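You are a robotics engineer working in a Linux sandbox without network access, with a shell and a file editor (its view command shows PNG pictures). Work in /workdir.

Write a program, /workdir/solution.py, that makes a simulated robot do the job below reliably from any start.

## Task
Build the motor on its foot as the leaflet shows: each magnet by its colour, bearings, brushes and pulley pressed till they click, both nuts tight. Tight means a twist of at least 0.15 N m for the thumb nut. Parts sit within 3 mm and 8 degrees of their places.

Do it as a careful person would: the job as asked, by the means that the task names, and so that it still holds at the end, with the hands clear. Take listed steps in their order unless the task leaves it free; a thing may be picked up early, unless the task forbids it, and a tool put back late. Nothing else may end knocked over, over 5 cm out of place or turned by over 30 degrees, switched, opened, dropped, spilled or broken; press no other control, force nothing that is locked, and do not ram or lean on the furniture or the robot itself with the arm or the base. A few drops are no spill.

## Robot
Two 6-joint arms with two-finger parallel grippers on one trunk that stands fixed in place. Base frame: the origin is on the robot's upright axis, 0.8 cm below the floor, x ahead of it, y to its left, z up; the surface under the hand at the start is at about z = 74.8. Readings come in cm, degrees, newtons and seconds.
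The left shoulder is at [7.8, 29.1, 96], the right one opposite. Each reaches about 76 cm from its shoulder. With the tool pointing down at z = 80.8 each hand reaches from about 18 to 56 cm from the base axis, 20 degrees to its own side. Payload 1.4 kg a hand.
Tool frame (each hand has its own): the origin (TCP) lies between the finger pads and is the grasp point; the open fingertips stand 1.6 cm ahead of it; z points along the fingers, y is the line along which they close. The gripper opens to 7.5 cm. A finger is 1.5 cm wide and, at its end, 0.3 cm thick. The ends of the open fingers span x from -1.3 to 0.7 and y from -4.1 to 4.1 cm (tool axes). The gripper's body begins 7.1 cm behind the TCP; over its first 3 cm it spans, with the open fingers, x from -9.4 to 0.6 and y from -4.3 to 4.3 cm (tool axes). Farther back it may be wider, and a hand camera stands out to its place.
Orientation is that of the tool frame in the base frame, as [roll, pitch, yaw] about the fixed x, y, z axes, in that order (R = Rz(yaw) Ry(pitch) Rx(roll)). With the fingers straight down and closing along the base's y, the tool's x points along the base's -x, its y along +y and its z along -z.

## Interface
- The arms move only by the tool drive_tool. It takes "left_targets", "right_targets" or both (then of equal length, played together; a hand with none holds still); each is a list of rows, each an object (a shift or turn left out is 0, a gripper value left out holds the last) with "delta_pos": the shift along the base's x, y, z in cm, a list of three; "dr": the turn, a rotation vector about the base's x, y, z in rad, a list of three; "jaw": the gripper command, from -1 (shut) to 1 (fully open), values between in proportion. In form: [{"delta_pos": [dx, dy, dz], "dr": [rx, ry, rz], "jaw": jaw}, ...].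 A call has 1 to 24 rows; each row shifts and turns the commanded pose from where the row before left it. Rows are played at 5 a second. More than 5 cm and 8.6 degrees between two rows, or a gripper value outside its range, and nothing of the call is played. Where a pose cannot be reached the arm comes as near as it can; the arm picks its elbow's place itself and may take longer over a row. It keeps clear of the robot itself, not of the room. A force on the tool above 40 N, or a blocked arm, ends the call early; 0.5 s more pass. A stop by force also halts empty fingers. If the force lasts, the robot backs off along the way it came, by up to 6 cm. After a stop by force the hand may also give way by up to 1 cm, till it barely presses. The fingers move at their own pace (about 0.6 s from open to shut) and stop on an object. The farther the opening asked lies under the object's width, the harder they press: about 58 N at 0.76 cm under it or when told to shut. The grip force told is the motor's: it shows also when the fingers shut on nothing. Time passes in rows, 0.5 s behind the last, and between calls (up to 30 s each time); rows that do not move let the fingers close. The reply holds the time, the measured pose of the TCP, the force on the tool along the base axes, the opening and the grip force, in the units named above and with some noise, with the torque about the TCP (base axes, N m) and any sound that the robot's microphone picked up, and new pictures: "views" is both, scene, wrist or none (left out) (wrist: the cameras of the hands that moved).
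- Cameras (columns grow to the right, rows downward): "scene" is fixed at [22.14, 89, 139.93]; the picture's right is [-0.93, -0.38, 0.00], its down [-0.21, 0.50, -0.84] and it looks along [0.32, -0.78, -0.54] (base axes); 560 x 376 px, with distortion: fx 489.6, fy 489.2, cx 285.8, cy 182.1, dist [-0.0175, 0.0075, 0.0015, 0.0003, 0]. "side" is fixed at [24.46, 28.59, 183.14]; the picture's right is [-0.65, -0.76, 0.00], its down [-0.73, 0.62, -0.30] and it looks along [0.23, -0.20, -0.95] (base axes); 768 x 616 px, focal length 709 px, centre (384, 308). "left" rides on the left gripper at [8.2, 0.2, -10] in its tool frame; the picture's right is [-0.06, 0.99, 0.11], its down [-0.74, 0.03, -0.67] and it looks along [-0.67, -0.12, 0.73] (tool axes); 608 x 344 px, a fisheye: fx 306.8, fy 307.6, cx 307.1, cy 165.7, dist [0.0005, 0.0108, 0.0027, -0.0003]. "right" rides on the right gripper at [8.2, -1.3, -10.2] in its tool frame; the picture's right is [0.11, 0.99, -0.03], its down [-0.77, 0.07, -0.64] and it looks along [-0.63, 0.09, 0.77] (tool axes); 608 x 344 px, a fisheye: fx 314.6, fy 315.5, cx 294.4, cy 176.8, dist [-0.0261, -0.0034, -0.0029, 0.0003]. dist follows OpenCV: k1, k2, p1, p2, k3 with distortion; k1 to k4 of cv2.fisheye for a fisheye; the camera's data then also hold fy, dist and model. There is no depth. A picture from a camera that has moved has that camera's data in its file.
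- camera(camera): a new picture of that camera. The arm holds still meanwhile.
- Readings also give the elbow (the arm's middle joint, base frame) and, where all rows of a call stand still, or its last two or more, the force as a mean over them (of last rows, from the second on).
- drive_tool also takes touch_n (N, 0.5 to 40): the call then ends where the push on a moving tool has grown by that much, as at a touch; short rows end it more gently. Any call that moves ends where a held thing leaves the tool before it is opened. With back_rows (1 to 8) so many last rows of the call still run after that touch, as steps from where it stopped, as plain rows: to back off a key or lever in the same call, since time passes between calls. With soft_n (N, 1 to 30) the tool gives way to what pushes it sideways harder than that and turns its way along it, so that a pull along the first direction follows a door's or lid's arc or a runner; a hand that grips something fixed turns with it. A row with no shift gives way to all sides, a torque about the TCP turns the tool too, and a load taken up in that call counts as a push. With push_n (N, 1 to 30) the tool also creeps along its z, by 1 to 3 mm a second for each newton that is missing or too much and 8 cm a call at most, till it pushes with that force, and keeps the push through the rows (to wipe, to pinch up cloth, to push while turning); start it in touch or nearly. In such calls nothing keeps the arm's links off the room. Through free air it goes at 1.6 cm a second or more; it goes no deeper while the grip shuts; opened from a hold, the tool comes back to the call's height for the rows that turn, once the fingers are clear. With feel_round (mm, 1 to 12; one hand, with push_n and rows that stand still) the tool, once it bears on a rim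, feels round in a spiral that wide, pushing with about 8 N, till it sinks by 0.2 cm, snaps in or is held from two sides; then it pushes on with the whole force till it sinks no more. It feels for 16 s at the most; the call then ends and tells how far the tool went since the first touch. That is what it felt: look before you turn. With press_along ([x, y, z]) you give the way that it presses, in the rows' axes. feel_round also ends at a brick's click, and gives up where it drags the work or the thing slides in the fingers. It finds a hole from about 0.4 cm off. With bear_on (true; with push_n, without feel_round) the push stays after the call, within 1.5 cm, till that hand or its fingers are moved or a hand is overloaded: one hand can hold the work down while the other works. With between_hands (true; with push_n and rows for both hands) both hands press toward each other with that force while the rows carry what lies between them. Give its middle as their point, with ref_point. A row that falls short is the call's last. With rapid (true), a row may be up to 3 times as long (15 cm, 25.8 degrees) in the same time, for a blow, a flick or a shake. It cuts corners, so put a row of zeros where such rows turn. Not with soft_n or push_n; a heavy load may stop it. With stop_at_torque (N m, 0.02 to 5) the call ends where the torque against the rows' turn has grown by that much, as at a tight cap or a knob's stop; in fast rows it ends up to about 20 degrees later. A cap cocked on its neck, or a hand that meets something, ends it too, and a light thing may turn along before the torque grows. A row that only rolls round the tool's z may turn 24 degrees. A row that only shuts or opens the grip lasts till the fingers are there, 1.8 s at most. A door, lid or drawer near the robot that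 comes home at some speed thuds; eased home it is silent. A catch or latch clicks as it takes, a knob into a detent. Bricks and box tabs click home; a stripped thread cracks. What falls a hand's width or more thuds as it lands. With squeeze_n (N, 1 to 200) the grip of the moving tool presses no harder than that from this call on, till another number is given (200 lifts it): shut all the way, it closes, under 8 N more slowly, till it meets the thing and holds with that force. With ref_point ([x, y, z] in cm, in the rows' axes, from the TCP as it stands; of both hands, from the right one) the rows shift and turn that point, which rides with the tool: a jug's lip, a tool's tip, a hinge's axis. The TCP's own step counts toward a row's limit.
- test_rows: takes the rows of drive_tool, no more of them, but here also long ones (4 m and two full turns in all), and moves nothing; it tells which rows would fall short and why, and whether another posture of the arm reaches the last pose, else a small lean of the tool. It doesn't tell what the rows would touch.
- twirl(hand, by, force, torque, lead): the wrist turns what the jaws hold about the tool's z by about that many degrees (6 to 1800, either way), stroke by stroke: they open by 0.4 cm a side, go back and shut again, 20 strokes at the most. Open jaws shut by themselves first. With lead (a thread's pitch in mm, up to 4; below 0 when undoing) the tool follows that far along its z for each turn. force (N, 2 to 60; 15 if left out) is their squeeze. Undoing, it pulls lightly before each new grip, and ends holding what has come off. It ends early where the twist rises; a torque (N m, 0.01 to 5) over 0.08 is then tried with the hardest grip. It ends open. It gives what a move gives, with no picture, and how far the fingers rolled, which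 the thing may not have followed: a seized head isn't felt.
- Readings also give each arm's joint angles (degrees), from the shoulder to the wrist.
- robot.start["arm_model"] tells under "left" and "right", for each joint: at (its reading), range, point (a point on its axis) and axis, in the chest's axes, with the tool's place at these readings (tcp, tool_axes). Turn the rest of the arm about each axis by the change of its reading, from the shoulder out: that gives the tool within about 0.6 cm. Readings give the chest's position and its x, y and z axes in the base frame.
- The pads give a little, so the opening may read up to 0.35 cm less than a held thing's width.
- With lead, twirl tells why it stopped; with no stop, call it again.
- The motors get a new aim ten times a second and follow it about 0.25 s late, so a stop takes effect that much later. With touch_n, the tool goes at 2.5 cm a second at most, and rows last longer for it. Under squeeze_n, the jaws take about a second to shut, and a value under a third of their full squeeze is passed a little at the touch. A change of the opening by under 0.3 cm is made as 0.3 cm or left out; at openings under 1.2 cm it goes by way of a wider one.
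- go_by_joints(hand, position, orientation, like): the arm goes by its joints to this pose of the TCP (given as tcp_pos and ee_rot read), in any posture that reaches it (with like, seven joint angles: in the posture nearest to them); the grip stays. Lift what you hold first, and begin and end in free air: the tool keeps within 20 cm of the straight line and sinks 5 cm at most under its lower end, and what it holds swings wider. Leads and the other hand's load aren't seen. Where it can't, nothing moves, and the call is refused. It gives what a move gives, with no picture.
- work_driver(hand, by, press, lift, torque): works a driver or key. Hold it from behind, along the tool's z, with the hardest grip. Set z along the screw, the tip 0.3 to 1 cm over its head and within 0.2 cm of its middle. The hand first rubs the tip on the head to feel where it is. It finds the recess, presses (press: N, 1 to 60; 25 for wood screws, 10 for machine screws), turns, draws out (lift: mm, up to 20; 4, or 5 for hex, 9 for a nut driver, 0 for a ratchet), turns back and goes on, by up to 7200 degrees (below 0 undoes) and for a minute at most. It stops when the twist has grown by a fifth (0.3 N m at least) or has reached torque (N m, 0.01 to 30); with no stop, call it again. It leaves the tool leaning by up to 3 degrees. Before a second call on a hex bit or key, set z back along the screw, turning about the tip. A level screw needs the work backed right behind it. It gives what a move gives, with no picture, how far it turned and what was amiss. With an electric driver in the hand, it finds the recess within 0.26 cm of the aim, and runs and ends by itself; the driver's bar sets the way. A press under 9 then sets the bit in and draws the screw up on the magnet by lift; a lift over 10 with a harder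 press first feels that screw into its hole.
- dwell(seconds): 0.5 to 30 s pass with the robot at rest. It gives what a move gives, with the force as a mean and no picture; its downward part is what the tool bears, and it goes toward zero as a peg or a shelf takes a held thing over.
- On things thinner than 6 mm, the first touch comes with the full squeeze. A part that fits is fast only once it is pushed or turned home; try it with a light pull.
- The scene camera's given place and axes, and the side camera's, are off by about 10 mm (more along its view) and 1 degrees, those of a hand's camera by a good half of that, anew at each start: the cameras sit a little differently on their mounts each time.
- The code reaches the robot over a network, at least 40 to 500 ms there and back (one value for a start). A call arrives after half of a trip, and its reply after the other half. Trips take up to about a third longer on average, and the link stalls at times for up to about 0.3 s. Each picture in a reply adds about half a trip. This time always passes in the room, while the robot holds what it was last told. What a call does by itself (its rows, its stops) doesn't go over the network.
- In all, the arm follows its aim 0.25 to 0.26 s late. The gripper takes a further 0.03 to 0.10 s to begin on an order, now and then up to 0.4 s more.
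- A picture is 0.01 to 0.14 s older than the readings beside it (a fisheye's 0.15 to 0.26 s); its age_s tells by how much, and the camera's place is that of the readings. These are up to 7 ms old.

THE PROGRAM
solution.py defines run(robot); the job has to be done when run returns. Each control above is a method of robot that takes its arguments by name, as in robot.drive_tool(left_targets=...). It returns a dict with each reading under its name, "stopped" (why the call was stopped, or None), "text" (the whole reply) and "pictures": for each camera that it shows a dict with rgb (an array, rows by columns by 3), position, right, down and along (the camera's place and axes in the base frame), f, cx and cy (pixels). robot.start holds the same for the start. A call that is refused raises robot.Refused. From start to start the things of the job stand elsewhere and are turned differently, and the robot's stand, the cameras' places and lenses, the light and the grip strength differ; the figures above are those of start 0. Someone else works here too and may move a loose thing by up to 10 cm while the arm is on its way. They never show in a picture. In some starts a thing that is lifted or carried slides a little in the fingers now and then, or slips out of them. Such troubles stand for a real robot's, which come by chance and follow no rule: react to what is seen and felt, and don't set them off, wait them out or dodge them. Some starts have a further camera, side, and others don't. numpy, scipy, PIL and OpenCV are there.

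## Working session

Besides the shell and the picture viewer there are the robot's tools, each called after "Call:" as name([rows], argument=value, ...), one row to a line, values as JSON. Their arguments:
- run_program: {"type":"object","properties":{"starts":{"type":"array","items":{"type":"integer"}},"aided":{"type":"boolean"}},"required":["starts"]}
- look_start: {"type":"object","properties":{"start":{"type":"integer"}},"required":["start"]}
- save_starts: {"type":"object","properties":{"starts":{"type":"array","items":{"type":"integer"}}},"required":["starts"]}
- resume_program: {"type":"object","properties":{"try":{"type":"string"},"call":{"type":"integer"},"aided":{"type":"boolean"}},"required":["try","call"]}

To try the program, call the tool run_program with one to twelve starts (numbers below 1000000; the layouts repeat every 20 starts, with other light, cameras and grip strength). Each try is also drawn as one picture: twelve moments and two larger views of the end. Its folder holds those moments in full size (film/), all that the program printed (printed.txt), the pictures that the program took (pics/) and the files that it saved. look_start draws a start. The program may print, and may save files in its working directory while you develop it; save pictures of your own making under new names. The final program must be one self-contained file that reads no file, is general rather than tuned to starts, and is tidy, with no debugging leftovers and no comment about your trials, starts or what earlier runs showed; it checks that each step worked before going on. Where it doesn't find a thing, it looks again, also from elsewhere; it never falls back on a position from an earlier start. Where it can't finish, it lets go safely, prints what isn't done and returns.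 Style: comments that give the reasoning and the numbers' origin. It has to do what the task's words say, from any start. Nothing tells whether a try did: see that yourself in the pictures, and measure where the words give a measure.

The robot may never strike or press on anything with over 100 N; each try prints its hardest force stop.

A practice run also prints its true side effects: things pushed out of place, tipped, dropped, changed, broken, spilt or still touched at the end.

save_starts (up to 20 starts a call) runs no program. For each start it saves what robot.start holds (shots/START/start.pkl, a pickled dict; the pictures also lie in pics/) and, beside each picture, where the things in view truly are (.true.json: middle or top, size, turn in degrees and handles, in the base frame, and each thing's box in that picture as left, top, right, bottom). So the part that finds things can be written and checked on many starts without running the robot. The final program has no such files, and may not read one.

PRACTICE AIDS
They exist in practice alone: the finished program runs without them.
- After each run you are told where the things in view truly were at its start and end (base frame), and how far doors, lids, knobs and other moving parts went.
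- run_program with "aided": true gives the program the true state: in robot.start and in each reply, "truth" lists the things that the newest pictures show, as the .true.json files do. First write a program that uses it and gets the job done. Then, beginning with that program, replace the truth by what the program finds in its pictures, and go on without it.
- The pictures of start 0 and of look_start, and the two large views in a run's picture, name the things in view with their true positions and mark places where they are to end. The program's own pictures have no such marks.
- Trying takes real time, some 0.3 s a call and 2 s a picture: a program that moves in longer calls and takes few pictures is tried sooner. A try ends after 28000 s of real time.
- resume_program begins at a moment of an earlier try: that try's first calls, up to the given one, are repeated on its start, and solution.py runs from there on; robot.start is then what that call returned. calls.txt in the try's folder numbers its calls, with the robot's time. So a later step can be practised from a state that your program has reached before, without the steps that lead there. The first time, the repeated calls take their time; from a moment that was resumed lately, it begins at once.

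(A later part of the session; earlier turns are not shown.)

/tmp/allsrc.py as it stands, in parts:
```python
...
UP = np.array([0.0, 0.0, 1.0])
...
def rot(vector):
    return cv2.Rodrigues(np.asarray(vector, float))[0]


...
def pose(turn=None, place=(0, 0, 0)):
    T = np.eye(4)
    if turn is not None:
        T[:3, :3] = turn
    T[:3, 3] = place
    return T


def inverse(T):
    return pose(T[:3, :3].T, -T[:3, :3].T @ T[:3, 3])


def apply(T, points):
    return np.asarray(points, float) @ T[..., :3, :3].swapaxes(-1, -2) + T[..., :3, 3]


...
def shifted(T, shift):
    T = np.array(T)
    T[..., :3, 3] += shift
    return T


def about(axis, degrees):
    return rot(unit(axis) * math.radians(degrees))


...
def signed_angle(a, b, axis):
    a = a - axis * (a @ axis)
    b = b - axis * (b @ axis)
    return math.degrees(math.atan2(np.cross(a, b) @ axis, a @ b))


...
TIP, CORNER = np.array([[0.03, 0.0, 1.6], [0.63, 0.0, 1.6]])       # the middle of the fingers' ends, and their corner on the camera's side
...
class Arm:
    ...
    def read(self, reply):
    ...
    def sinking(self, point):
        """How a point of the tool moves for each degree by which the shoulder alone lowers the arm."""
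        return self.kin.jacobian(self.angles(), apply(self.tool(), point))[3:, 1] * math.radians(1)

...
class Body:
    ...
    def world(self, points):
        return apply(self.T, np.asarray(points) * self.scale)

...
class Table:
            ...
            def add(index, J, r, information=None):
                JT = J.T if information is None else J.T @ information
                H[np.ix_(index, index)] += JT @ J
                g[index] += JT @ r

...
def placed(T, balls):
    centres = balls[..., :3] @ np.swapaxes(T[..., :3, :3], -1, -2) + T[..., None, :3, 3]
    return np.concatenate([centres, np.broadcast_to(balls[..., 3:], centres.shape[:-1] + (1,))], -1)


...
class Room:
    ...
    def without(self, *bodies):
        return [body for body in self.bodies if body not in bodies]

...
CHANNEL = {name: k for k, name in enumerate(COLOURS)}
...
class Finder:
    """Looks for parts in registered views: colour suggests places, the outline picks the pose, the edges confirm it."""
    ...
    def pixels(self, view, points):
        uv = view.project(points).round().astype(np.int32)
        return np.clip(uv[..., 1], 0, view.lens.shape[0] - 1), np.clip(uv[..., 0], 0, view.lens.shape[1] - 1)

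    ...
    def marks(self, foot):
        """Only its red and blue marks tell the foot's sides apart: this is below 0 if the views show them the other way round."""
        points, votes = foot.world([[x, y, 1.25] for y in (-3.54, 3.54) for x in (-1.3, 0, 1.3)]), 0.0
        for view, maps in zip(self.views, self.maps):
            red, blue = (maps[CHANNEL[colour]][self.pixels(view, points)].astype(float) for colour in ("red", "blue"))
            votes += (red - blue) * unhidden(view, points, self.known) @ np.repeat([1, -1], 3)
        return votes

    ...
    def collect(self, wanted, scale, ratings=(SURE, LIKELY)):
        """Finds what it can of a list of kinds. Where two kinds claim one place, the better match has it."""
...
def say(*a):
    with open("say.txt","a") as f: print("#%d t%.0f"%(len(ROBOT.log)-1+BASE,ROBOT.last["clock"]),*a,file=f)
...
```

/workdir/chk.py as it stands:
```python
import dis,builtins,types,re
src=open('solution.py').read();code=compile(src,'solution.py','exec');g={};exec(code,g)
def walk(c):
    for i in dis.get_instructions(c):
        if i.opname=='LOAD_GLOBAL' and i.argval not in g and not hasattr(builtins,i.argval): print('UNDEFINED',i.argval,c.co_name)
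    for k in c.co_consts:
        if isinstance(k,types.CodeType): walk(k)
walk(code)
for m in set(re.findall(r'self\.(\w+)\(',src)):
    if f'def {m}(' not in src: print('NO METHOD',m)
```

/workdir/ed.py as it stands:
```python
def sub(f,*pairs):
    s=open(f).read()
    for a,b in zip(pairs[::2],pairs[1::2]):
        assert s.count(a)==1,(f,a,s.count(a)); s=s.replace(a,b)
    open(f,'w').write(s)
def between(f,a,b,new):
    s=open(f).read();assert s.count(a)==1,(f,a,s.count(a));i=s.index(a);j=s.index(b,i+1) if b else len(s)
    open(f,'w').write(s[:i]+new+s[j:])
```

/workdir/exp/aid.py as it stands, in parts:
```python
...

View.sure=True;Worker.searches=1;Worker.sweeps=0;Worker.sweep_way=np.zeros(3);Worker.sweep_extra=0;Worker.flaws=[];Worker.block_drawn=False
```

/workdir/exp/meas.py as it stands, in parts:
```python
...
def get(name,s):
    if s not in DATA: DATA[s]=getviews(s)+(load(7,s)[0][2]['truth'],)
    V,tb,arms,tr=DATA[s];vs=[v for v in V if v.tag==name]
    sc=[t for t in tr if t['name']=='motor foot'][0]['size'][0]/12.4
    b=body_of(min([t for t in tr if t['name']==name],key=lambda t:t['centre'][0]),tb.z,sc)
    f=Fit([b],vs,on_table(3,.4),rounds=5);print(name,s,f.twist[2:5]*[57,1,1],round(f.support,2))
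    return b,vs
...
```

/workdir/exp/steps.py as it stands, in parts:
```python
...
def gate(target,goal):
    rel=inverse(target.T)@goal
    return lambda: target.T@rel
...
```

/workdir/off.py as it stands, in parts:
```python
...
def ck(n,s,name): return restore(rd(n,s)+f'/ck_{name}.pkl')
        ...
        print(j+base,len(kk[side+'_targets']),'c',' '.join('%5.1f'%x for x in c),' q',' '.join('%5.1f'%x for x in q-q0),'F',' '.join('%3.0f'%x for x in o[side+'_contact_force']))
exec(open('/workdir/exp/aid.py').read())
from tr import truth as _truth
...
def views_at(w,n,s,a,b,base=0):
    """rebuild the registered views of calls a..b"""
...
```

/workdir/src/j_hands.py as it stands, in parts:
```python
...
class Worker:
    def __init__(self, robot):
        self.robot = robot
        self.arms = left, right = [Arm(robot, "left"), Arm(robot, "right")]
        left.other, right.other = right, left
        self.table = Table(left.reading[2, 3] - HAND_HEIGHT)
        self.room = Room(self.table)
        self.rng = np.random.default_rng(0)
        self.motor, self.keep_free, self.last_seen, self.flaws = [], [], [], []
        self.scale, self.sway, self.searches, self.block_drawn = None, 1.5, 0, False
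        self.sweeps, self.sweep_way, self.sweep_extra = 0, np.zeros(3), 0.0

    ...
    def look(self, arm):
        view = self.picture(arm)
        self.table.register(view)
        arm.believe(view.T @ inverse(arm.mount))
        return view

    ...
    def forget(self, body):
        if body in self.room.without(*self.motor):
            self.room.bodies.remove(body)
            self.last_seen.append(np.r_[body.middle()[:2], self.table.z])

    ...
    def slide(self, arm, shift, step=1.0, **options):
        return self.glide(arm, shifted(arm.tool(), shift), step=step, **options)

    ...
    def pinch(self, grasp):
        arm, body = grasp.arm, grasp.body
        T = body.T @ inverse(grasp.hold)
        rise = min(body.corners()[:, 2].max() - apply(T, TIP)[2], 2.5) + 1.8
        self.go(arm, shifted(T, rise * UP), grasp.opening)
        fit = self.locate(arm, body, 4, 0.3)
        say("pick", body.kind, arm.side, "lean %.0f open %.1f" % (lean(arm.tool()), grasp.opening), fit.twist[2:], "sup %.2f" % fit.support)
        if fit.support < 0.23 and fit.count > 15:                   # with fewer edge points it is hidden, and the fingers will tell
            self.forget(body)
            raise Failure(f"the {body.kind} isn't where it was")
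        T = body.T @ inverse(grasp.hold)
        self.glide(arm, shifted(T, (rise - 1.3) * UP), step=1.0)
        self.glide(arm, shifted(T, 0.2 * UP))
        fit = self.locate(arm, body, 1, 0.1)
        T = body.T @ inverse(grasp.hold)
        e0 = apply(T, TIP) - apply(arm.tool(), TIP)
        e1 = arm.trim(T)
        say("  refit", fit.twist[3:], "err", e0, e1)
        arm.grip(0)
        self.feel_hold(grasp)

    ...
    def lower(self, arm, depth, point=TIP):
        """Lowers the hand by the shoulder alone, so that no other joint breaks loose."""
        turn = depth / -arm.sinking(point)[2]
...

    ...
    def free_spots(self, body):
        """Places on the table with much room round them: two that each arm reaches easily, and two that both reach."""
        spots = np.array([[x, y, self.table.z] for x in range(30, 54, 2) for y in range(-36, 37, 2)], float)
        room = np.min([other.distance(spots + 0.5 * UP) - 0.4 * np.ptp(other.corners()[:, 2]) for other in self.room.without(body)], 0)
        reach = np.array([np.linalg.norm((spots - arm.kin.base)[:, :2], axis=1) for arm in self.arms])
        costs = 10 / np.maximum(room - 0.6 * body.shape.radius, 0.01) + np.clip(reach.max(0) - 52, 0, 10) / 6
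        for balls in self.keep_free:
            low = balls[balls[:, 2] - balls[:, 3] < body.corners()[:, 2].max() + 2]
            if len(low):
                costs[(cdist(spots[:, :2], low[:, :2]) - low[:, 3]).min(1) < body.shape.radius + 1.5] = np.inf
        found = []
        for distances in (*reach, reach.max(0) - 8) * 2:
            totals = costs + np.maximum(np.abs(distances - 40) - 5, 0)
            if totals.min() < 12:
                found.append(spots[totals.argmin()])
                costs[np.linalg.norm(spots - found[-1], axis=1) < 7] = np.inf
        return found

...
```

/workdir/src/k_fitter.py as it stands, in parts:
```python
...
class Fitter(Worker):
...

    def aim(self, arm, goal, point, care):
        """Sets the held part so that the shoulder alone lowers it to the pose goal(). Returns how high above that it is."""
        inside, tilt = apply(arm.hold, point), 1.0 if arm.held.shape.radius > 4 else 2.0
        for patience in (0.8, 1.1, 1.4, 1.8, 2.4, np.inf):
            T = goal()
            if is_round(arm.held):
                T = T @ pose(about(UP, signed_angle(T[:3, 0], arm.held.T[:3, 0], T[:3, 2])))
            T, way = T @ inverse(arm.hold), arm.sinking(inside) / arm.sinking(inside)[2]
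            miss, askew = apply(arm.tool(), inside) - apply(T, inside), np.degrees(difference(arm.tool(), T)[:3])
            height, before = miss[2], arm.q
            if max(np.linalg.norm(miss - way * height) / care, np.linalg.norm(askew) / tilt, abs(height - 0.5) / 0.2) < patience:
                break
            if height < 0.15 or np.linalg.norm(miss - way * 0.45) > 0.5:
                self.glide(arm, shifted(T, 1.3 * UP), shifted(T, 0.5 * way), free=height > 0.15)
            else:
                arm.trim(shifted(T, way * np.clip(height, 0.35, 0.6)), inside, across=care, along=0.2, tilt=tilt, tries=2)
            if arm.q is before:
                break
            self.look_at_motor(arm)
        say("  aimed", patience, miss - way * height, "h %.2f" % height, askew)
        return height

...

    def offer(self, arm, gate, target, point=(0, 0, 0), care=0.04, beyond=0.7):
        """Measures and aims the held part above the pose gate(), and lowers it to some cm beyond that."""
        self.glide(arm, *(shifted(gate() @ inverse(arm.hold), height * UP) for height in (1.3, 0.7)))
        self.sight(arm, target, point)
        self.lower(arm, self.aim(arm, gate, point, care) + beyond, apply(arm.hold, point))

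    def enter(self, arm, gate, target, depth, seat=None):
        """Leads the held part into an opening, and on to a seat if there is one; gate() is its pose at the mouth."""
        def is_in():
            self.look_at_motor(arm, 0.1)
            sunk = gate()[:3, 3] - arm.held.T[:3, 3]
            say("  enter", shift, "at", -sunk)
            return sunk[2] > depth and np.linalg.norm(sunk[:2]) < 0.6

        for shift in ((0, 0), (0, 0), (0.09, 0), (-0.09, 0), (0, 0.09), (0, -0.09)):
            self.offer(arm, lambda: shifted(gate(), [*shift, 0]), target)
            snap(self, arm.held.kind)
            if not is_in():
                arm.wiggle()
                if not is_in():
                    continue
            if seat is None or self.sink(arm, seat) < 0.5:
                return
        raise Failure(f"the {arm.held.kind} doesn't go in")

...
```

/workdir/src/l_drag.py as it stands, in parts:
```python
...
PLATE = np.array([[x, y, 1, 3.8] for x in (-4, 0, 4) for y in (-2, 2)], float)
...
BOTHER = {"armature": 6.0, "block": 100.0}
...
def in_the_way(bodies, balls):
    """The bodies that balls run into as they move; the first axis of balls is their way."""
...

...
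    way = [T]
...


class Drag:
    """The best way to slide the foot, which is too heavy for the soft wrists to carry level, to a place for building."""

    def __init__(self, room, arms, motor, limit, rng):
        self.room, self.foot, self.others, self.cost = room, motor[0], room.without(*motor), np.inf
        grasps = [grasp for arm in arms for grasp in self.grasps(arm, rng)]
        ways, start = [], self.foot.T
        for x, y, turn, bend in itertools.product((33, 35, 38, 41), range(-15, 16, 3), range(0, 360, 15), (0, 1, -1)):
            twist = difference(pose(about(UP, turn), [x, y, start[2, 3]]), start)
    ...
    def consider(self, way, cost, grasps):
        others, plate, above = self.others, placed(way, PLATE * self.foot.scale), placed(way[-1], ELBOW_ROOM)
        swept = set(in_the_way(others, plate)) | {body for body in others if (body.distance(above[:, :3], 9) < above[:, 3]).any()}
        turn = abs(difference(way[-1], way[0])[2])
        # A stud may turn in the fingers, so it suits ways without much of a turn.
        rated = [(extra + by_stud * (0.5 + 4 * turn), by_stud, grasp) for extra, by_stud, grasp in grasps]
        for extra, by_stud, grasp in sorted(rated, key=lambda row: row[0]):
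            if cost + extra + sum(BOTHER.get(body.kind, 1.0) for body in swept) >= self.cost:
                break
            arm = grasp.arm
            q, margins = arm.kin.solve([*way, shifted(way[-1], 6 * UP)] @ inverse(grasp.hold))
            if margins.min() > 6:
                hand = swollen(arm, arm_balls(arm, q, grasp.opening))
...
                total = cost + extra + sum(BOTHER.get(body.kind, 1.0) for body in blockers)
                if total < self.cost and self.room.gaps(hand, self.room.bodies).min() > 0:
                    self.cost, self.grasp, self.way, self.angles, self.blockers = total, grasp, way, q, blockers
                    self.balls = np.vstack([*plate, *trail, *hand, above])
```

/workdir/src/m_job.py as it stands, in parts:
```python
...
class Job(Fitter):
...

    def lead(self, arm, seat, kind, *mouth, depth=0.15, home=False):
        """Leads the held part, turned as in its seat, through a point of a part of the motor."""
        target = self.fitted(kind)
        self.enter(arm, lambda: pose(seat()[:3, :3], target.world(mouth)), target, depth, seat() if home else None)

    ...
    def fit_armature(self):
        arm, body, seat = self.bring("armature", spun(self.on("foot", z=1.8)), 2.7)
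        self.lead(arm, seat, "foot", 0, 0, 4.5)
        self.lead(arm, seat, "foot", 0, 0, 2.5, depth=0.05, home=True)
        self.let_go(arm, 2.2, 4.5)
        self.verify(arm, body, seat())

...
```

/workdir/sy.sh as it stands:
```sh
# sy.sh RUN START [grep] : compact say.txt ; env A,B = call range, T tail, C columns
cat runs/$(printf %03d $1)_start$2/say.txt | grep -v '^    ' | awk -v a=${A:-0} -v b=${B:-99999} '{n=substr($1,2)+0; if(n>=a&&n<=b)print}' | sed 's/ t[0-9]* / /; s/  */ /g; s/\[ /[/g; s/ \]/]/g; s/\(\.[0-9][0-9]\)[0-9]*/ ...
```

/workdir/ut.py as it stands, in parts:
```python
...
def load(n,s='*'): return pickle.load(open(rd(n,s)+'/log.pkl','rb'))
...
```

```bash
cd /workdir && export OMP_NUM_THREADS=1; cat > t_.py <<'E'
from ed import *
sub('src/l_drag.py','''                tips = apply(way @ inverse(grasp.hold), TIP)
                unturned = plate[0] + np.c_[tips - tips[0], np.zeros(len(way))][:, None] if by_stud else plate
                blockers = swept.union(in_the_way(others, hand + [0, 0, 0, 0.7]), in_the_way(others, unturned) if by_stud else ())
''','''                trail = placed(trailing(way[0], apply(way @ inverse(grasp.hold), TIP)), PLATE * self.foot.scale) if by_stud else plate
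                blockers = swept.union(in_the_way(others, hand + [0, 0, 0, 0.7]), in_the_way(others, trail) if by_stud else ())
''','*unturned,','*trail,','''class Drag:''','''def trailing(T, pivots):
    """The poses of the foot if it turns freely on an upright pivot that goes along points; its friction acts some 3.5 cm out."""
    way = [T]
    for a, b in itertools.pairwise(pivots):
        lever = (a - way[-1][:3, 3]) * [1, 1, 0]
        way.append(pose(rot(np.cross(lever, b - a) * UP / (3.5 ** 2 + lever @ lever)), b) @ shifted(way[-1], -a))
    return np.array(way)


class Drag:''')
E
python3 t_.py; cat > t_.py <<'E'
exec(open('/workdir/off.py').read())
w=ck(34,74,'01');V=views_at(w,34,74,114,126)
f=Finder(w.room,V,w.room.without(*w.motor),w.motor[0].T[:3,3])
b=f.collect(['foot'],w.scale)[0]
P=b.world([[x, y, 1.25] for y in (-3.54, 3.54) for x in (0,)])
f=Finder(w.room,V,w.room.without(*w.motor),w.motor[0].T[:3,3]);print(f.marks(b))
for v,m in zip(V,f.maps): print(v.rgb[f.pixels(v,P)].tolist(),[m[CHANNEL[c]][f.pixels(v,P)].tolist() for c in('red','blue')])
w=ck(34,74,'00');t=time.time()
d=Drag(w.room,w.arms,w.motor,3,w.rng);print(d.cost,d.way[[0,5,-1],:2,3].tolist(),signed_angle(np.eye(3)[0],d.way[-1][:3,0],UP),[b.kind for b in d.blockers],d.grasp.width,time.time()-t)
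print([round(signed_angle(np.eye(3)[0],T[:3,0],UP)) for T in trailing(d.way[0],apply(d.way@inverse(d.grasp.hold),TIP))])
L=load(34,74);print([[(t['centre'][:2],t['yaw']) for t in L[j][2].get('truth') or [] if 'foot' in t['name']] for j in (76,77,78,79)])
E
timeout 550 python3 t_.py 2>&1 | sed 's/\(\.[0-9]\)[0-9]*/\1/g' | tail -9
```

```text
5584.0
[[183, 72, 68], [62, 99, 178]] [[254, 2], [0, 254]]
[[219, 81, 68], [102, 136, 208]] [[254, 5], [0, 229]]
[[217, 79, 72], [70, 112, 205]] [[254, 1], [0, 254]]
[[210, 72, 59], [177, 193, 200]] [[254, 13], [0, 26]]
12.1 [[58.0, 1.0], [51.8, 7.4], [38.0, 9.0]] -6.0e-15 ['shield'] 0.5 7.8
[-43, -50, -51, -47, -40, -30, -19, -8, 0, 7]
[[([57.8, 1.3], -43.0)], [([49.5, 6.1], -63.0)], [([38.6, 7.5], -41.0)], [([38.6, 7.5], -41.0)]]
```

```bash
cd /workdir && export OMP_NUM_THREADS=1; cat > t_.py <<'E'
from ed import *
between('src/l_drag.py','def trailing(T, pivots):','class Drag:','''def straying(T, pivots):
    """Balls that cover the plate along a way on which it is drawn by a stud: that rolls between the pads, by 3 degrees a cm at most."""
    turns = np.minimum(3 * np.linalg.norm(pivots - pivots[0], axis=1), 25)
    ways = [[pose(about(UP, sign * turn), pivot) @ shifted(T, -pivots[0]) for turn, pivot in zip(turns, pivots)] for sign in (1, -1)]
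    return np.hstack(placed(np.array(ways), PLATE))


''')
between('src/l_drag.py','                trail = placed(trailing','                if total < self.cost and','''                blockers = swept.union(in_the_way(others, hand + [0, 0, 0, 0.7]))
                trail = straying(way[0], apply(way @ inverse(grasp.hold), TIP)) if by_stud else plate
                risked = set(in_the_way(others, trail)) - blockers
                total = cost + extra + sum(BOTHER.get(body.kind, 1.0) for body in blockers) + sum(min(BOTHER.get(body.kind, 1.0), 12) for body in risked)
                blockers |= {body for body in risked if body.kind != "block"}
''')
E
python3 t_.py; cat > t_.py <<'E'
exec(open('/workdir/off.py').read())
for n,s in ((34,74),(33,55),(34,49),(33,41),(33,40),(34,28)):
    w=ck(n,s,'00');t=time.time()
    d=Drag(w.room,w.arms,w.motor,3,w.rng);bl=[b for b in w.room.bodies if b.kind=='block']
    print(s,d.cost,d.way[[0,5,-1],:2,3].tolist(),round(signed_angle(np.eye(3)[0],d.way[-1][:3,0],UP)),[b.kind for b in d.blockers],d.grasp.width,len(in_the_way(bl,straying(d.way[0],apply(d.way@inverse(d.grasp.hold),TIP)))),time.time()-t,flush=True)
E
timeout 560 python3 t_.py 2>&1 | sed 's/\(\.[0-9]\)[0-9]*/\1/g' | tail -9; for d in runs/03[234]_start*; do grep -m1 ' drag ' $d/say.txt | grep -o 'w [0-9]'; done | sort | uniq -c
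```

```text
74 14.1 [[58.0, 1.0], [50.3, 9.8], [33.0, 12.0]] -45 ['shield', 'fan', 'red magnet'] 0.5 0 8.4
55 5.5 [[53.9, 0.1], [43.4, 3.4], [35.0, 6.0]] 0 ['nut'] 3.6 0 1.5
49 7.9 [[58.2, -2.3], [50.4, 4.3], [33.0, 6.0]] -15 ['spacer', 'shield', 'red magnet'] 3.3 0 3.3
41 5.2 [[54.9, -8.4], [48.7, -4.0], [35.0, -3.0]] 165 ['can'] 3.5 0 2.0
40 12.8 [[56.2, 5.6], [44.4, 2.5], [35.0, 0.0]] -120 ['armature', 'shield'] 0.4 0 4.4
28 7.8 [[57.0, -5.8], [44.7, -0.9], [35.0, 3.0]] -120 ['pulley'] 0.4 0 3.8
      6 w 0
     20 w 3
```

```bash
cd /workdir; for rs in "34 28" "34 59" "34 25" "32 29" "32 47" "32 54"; do echo "-- $rs"; T=2000 C=118 sh sy.sh $rs | grep -E -B3 'FAILURE the (fingers missed the [a-z]* magnet|[a-z]* magnet didn)' | sed "s/\['fit.*//" | grep -v -e refit -e '^--' | head -9; done
```

```text
-- 34 28
#522 pick red magnet left lean 59 open 6.1 [-.05 -.42 .21 -.12] sup .58
#535 width .0 4.34 skew 0 moved [.03 -.07 .08 -.18] sup .11
#537 FAILURE the fingers missed the red magnet 
#631 weight .8 hold change [-.17 -.96 -.66 .03 -.04 .04] sup .61 79 [.14 .19 .31 .09 .12 1.32]
#634 down [2.21 .14 -.5 .07 .32 .02]
#637 rests [-.04 .08 -.49 .] sup .18 <gnet [28.3 13.7] y-32 t90 [74.7 76.2]>
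#637 FAILURE the blue magnet didn't stay where it was set down 
-- 34 59
#382 weight .6 hold change [-.11 -.44 -.48 .07 -.03 -.01] sup .68 110 [.12 .15 .23 .07 .17 1.26]
#385 down [3.14 .49 -.43 -.22 .87 -.14]
#388 rests [-.01 -.36 -.33 -.] sup .10 <gnet [28.1 14.2] y-32 t90 [73.5 75.0]>
#388 FAILURE the blue magnet didn't stay where it was set down 
#573 pick blue magnet left lean 46 open 6.1 [.01 .03 -.03 .11] sup .56
#578 width 4.16 4.26 skew -0 moved [.14 -.05 -.02 .03] sup .17
#580 FAILURE the fingers missed the blue magnet 
-- 34 25
#326 weight .7 hold change [.17 -.49 -.32 . -.01 .08] sup .67 67 [.16 .2 .32 .09 .16 1.32]
#329 down [2.79 -.46 -.41 -.04 .87 .08]
#332 rests [-.02 .26 -.67 -.] sup .11 <gnet [28.3 16.6] y-30 t90 [73.7 75.2]>
#332 FAILURE the blue magnet didn't stay where it was set down 
-- 32 29
#261 pick red magnet left lean 42 open 5.8 [-.01 .02 . -.] sup .30
#302 width .48 4.03 skew -0 moved [-.01 .06 -.29 .1] sup .19
#304 FAILURE the fingers missed the red magnet 
-- 32 47
#343 pick red magnet left lean 19 open 6.3 [.18 .25 1.35 .01] sup .31
#384 width 1.5 4.53 skew -0 moved [.09 -.01 -1.01 .05] sup .11
#386 FAILURE the fingers missed the red magnet 
-- 32 54
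#304 pick red magnet left lean 43 open 6.4 [.22 .99 .62 .1] sup .27
#323 width .0 4.59 skew -0 moved [-. .1 -.05 -.01] sup .21
#325 FAILURE the fingers missed the red magnet 
```

```bash
cd /workdir && A=366 B=388 C=125 T=9 sh sy.sh 34 59 | sed "s/\['fit.*//"; for x in "29 245 302" "47 325 384" "54 285 323"; do set -- $x; echo "-- $1"; A=$2 B=$3 C=125 T=9 sh sy.sh 32 $1 'down|rests|refit|fetch|TEXT'; done; echo -- 28; A=505 B=560 C=125 sh sy.sh 34 28 'down|rests|refit|found .|TEXT'; for x in "29 304" "47 386" "54 325"; do set -- $x; grep "^#$2 .*FAILURE" runs/032_start$1/say.txt | grep -o '<gnet[^>]*>' | head -1; done
```

```text
#367 pick blue magnet left lean 46 open 6.1 [-. . .03 .04] sup .61
#375 refit [-.05 -.06 -.15] err [.18 -.09 .02] [.09 -. -.04]
#377 width 4.16 4.26 skew 0 moved [-.01 -.1 -.01 -.16] sup .50
#382 weight .6 hold change [-.11 -.44 -.48 .07 -.03 -.01] sup .68 110 [.12 .15 .23 .07 .17 1.26]
#385 down [3.14 .49 -.43 -.22 .87 -.14]
#388 rests [-.01 -.36 -.33 -.] sup .10 <gnet [28.1 14.2] y-32 t90 [73.5 75.0]>
#388 FAILURE the blue magnet didn't stay where it was set down 
-- 29
#257 TEXT ['heard: snap'] ['heard']
#259 fetch red magnet hops 2 cost 6.4 1.2s
#300 refit [-.06 -.01 .04] err [-.83 -.06 -1.06] [-.83 .05 -.97]
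-- 47
#330 refit [.01 -.04 .] err [.08 -.03 -.08] [-.05 -.05 .02]
#338 down [-1.56 -1.09 -.25 .68 -.34 1.1]
#341 rests [.03 -.29 -3.71 .1] sup .30 <gnet [46.3 20.0] y-142 t90 [74.5 77.9]>
#341 fetch red magnet hops 3 cost 9.5 .8s
#382 refit [-.03 -.12 .08] err [.23 .13 -.77] [-.26 .28 -.65]
-- 54
#298 TEXT ['heard: snap'] ['heard']
#300 fetch red magnet hops 2 cost 6.4 .7s
#321 refit [.59 -.09 .11] err [.2 .26 -.54] [-.05 .03 -.04]
-- 28
#508 refit [. -.01 .02] err [.16 -.01 -.09] [-.06 -.01 .01]
#516 down [.14 .48 -.07 -.1 -.02 .04]
#519 rests [-. -.01 .08 .01] sup .61 <gnet [51.8 34.1] y-119 t0 [74.7 79.1]>
#533 refit [.07 .01 .08] err [.03 .26 -.02] [-.03 .03 .05]
#559 found red m[53. 32.9]0/.62
<gnet [50.2 27.9] y-94 t90 [74.8 76.6]>
<gnet [47.1 19.4] y44 t90 [74.4 79.2]>
<gnet [47.7 22.6] y-86 t90 [74.5 76.1]>
```

```bash
cd /workdir && cat runs/03[1234]_start*/say.txt | grep ' pick ' | sed -E 's/.* pick (.*) (left|right) .* sup (.*)/\1:\3/' | python3 -c "
import sys,collections
D=collections.defaultdict(list)
for l in sys.stdin:
    k,v=l.strip().split(':');D[k].append(float(v))
for k,v in D.items(): print(k,len(v),sorted(v)[:6])"; T=2000 C=120 sh sy.sh 34 51 | sed -n '/===== 5/,/===== 6/p' | grep -E 'enter|sunk|FAIL|TEXT|aimed|pick|moved \[[^]]*\] sup [.0-9]* [.0-9]* |CHECK ' | head -42
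```

```text
nut 96 [0.01, 0.41, 0.42, 0.43, 0.45, 0.46]
can 47 [0.07, 0.25, 0.33, 0.37, 0.37, 0.38]
foot 61 [0.34, 0.38, 0.38, 0.39, 0.39, 0.39]
bearing 88 [0.02, 0.37, 0.4, 0.42, 0.43, 0.43]
red magnet 134 [0.03, 0.09, 0.27, 0.3, 0.31, 0.33]
blue magnet 164 [0.17, 0.21, 0.36, 0.37, 0.38, 0.39]
armature 47 [0.38, 0.39, 0.41, 0.42, 0.42, 0.43]
spacer 43 [0.22, 0.43, 0.44, 0.45, 0.46, 0.46]
shield 50 [0.26, 0.28, 0.44, 0.51, 0.51, 0.52]
brush 122 [0.0, 0.0, 0.0, 0.02, 0.21, 0.24]
fan 35 [0.01, 0.45, 0.47, 0.48, 0.49, 0.5]
pulley 36 [0.01, 0.02, 0.48, 0.51, 0.52, 0.52]
#364 pick armature left lean 7 open 2.6 [-.01 -.03 .01 .01] sup .52
#393 aimed 1.1 [.02 .01 .] h .60 [-.41 -.4 -.01]
#395 enter (0, 0) at [-.17 .09 -.56]
#483 aimed inf [-.23 .16 .] h .71 [.89 .79 -.]
#485 enter (0, 0) at [-.18 .12 -.02]
#487 enter (0, 0) at [-.19 .12 -.02]
#571 aimed inf [-.18 .12 .] h .63 [.52 1.2 .]
#573 enter (0, 0) at [-.19 .12 .01]
#575 enter (0, 0) at [-.2 .12 .01]
#677 aimed inf [-.24 .16 .] h .66 [.73 .62 -.]
#679 enter (.09, 0) at [-.22 .11 -.02]
#681 enter (.09, 0) at [-.2 .13 -.02]
#750 aimed inf [-.21 .13 .] h .72 [.66 1.19 .]
#752 enter (-.09, 0) at [-.25 .1 .03]
#754 enter (-.09, 0) at [-.25 .11 .02]
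#816 aimed inf [-.18 .09 .] h .68 [.75 1.12 .]
#818 enter (0, .09) at [-.17 .15 .01]
#820 enter (0, .09) at [-.18 .16 .01]
#909 aimed inf [-.29 .18 .] h .67 [.8 .92 -.]
#911 enter (0, -.09) at [-.24 .09 .]
#913 enter (0, -.09) at [-.24 .1 .]
#913 FAILURE the armature doesn't go in ['fit_armature', 'lead', 'enter'] <foot [35.6 12.1] y-20 t0 [73.3 83.2]> <ture [
#934 pick armature left lean 5 open 2.6 [-.01 .04 -.01 .01] sup .57
#966 aimed 1.8 [.01 -. .] h .53 [.22 .13 -.01]
#968 enter (0, 0) at [-.23 .14 -.54]
#1032 aimed inf [-.18 .13 .] h .61 [1.01 .97 -.]
#1034 enter (0, 0) at [-.19 .13 .02]
#1036 enter (0, 0) at [-.19 .14 .02]
#1114 aimed inf [-.22 .13 .] h .67 [.43 1.3 .]
#1116 enter (0, 0) at [-.23 .14 .03]
#1118 enter (0, 0) at [-.23 .14 .03]
#1223 aimed inf [-.26 .17 .] h .68 [.79 1.09 -.]
#1225 enter (.09, 0) at [-.19 .16 .01]
#1227 enter (.09, 0) at [-.22 .15 .]
#1307 aimed inf [-.15 .1 .] h .66 [.66 1.1 -.]
#1309 enter (-.09, 0) at [-.27 .1 .02]
#1311 enter (-.09, 0) at [-.25 .12 .02]
#1392 aimed inf [-.22 .1 .] h .70 [.77 1.05 -.]
#1394 enter (0, .09) at [-.14 .07 -.6]
#1396 sunk to [-.15 .08 .13]
#1400 CHECK armature [.3 .16 .52 -.02 .01 -.02] sup .45 252 <ture [35.6 12.1] y-143 t0 [75.1 86.5]>
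```

```bash
cd /workdir && python3 - <<'E'
import glob,re,collections
D=collections.defaultdict(list);I=collections.Counter()
for f in sorted(glob.glob('runs/03[1-4]_start*/say.txt')):
    for part in open(f).read().split('===== ')[1:]:
        name=part.split('\n')[0];n=part.count(' aimed ')
        if n: D[name].append(n);I[name]+=('aimed inf' in part)
for k,v in D.items(): print(k,sorted(collections.Counter(v).items()),'inf',I[k])
E
T=2000 C=130 sh sy.sh 34 25 | grep -B8 "FAILURE the armature" | cut -c1-130; grep "FAILURE the armature" runs/034_start25/say.txt | grep -o '<ture[^>]*>'
```

```text
2 the lower bearing [(1, 34), (3, 1)] inf 3
3 the red magnet [(1, 23), (2, 3), (3, 2), (4, 2), (5, 4), (12, 1)] inf 1
4 the blue magnet [(1, 12), (2, 1), (3, 15), (4, 1), (5, 2), (6, 2), (8, 1), (10, 1)] inf 4
5 the armature [(2, 33), (3, 1), (13, 1)] inf 16
6 the spacer [(1, 35)] inf 1
7 the can [(2, 35)] inf 1
8 the shield [(2, 34), (3, 1)] inf 3
9 the upper bearing [(1, 33), (2, 2)] inf 2
10 the first brush [(1, 28), (2, 4), (3, 2), (7, 1)] inf 2
11 the second brush [(1, 30), (2, 2)] inf 1
12 the first nut [(1, 32)] inf 0
13 the second nut [(1, 31), (2, 1)] inf 1
15 the fan [(1, 29)] inf 1
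16 the pulley [(1, 28), (2, 1)] inf 1
#668 refit [-.05 -.03 -.01] err [.16 .08 -.26] [.1 .01 .22]
#670 width .64 .73 skew 0 moved [-.01 -.05 .03 .01] sup .44
#678 weight 2.0 hold change [-.83 .27 .19 .22 .11 .94] sup .39 225 [.31 .17 .68 .1 .21 .26]
#678 vague .04
#680 weight 2.0 hold change [-.99 4.22 .07 .74 .14 .47] sup .26 355 [.27 .17 .68 .1 .21 .24]
#680 vague .04
#682 weight 2.0 hold change [-.87 .18 .06 .57 .14 .33] sup .22 478 [.25 .14 .68 .09 .19 .22]
#682 vague .03
#682 FAILURE the armature isn't held as it was taken ['fit_armature', 'lead', 'enter', 'offer', 'sight'] <foot [36.1 -.2] y166 t0 
<ture [36.1 -0.4] y33 t1 [77.2 87.5]>
```

```bash
cd /workdir && export OMP_NUM_THREADS=1; cat > t_.py <<'E'
from ed import *
sub('src/k_fitter.py','''    def aim(self, arm, goal, point, care):
        """Sets the held part so that the shoulder alone lowers it to the pose goal(). Returns how high above that it is."""''',
'''    def aim(self, arm, goal, point, care, plumb):
        """Sets the held part plumb over the pose goal(), or so that the shoulder alone lowers it there. Returns its height."""''',
'''            T, way = T @ inverse(arm.hold), arm.sinking(inside) / arm.sinking(inside)[2]
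''','''            T, way = T @ inverse(arm.hold), UP if plumb else arm.sinking(inside) / arm.sinking(inside)[2]
''','care=0.04, beyond=0.7):','care=0.04, beyond=0.7, plumb=False):',
'''        self.lower(arm, self.aim(arm, gate, point, care) + beyond, apply(arm.hold, point))

    def enter(self, arm, gate, target, depth, seat=None):
        """Leads the held part into an opening, and on to a seat if there is one; gate() is its pose at the mouth."""
''','''        depth = self.aim(arm, gate, point, care, plumb) + beyond
        if plumb:
            self.slide(arm, -depth * UP, 0.3, free=False)
        else:
            self.lower(arm, depth, apply(arm.hold, point))

    def enter(self, arm, gate, target, depth, seat, guided):
        """Leads the held part into an opening, and on to a seat if there is one; gate() is its pose at the mouth.

        The shoulder alone lowers it most exactly, but on a slant, for which a part that is guided already has little room.
        """
''','''        for shift in ((0, 0), (0, 0), (0.09, 0), (-0.09, 0), (0, 0.09), (0, -0.09)):
            self.offer(arm, lambda: shifted(gate(), [*shift, 0]), target)
''','''        for k, shift in enumerate(((0, 0), (0, 0), (0.09, 0), (-0.09, 0), (0, 0.09), (0, -0.09))):
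            self.offer(arm, lambda: shifted(gate(), [*shift, 0]), target, care=0.07 if guided else 0.04, plumb=guided and k != 1)
''')
sub('src/m_job.py','depth=0.15, home=False):','depth=0.15, home=False, guided=False):','seat() if home else None)','seat() if home else None, guided)',
'0, 0, 2.5, depth=0.05, home=True)','0, 0, 2.5, depth=0.05, home=True, guided=True)')
sub('src/j_hands.py','''        if fit.support < 0.23 and fit.count > 15:                   # with fewer edge points it is hidden, and the fingers will tell
            self.forget(body)
''','''        # A middling match is worth one second look. With few edge points the part is hidden, and the fingers will tell.
        if fit.support < (0.23 if body.kind in self.doubted else 0.33) and fit.count > 15:
            self.doubted.add(body.kind)
            self.forget(body)
''','''        self.sweeps, self.sweep_way,  ''' if 0 else '''self.scale, self.sway, self.searches, self.block_drawn = None, 1.5, 0, False''','''self.scale, self.sway, self.searches, self.doubted, self.block_drawn = None, 1.5, 0, set(), False''',
'''np.clip(reach.max(0) - 52, 0, 10) / 6
''','''np.clip(reach.max(0) - 52, 0, 10) / 6
        costs += np.maximum(33 - reach.min(0), 0)                      # nearer to its shoulder, a leaning hand is cramped
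''')
sub('exp/aid.py','Worker.searches=1;','Worker.searches=1;Worker.doubted=set();')
E
python3 t_.py; C=150 sh sy.sh 34 49 'LOOK|fan\[|rests.*fan|review|FAILURE' | sed "s/\['fit.*//" | cut -c1-120| head -14; grep FAILURE runs/034_start49/say.txt | grep -o '< fan[^>]*>' | head -1
```

```text
#43 LOOK AGAIN ['fan'] None
#1629 FAILURE no fan is found 
#1640 LOOK AGAIN ['fan'] None
#1681 FAILURE no fan is found 
#1693 LOOK AGAIN ['fan'] None
#1736 found fan[30.9 15.7]1/.45
< fan [30.7 15.3] y-73 t0 [74.9 76.8]>
```

```bash
cd /workdir && ls && wc -l src/*.py && cat mk.sh && cat exp/cfg.py
```

```text
cam.py
chk.py
ed.py
exp
mk.sh
mk2.sh
mkall.sh
mock.py
off.py
pics
runs
shots
solution.py
src
start0
sy.sh
t_.py
tr.py
ut.py
   152 src/a_geom.py
    55 src/b_view.py
   223 src/c_arm.py
   240 src/d_shapes.py
   268 src/e_table.py
   179 src/f_fit.py
   137 src/g_room.py
   251 src/h_grasp.py
   228 src/i_find.py
    65 src/i_watch.py
   553 src/j_hands.py
   235 src/k_fitter.py
    90 src/l_drag.py
   353 src/m_job.py
  3029 total
cat src/*.py exp/dev.py "$@" > solution.py; python3 chk.py
RES={};LAST=99;TRIES=5
```

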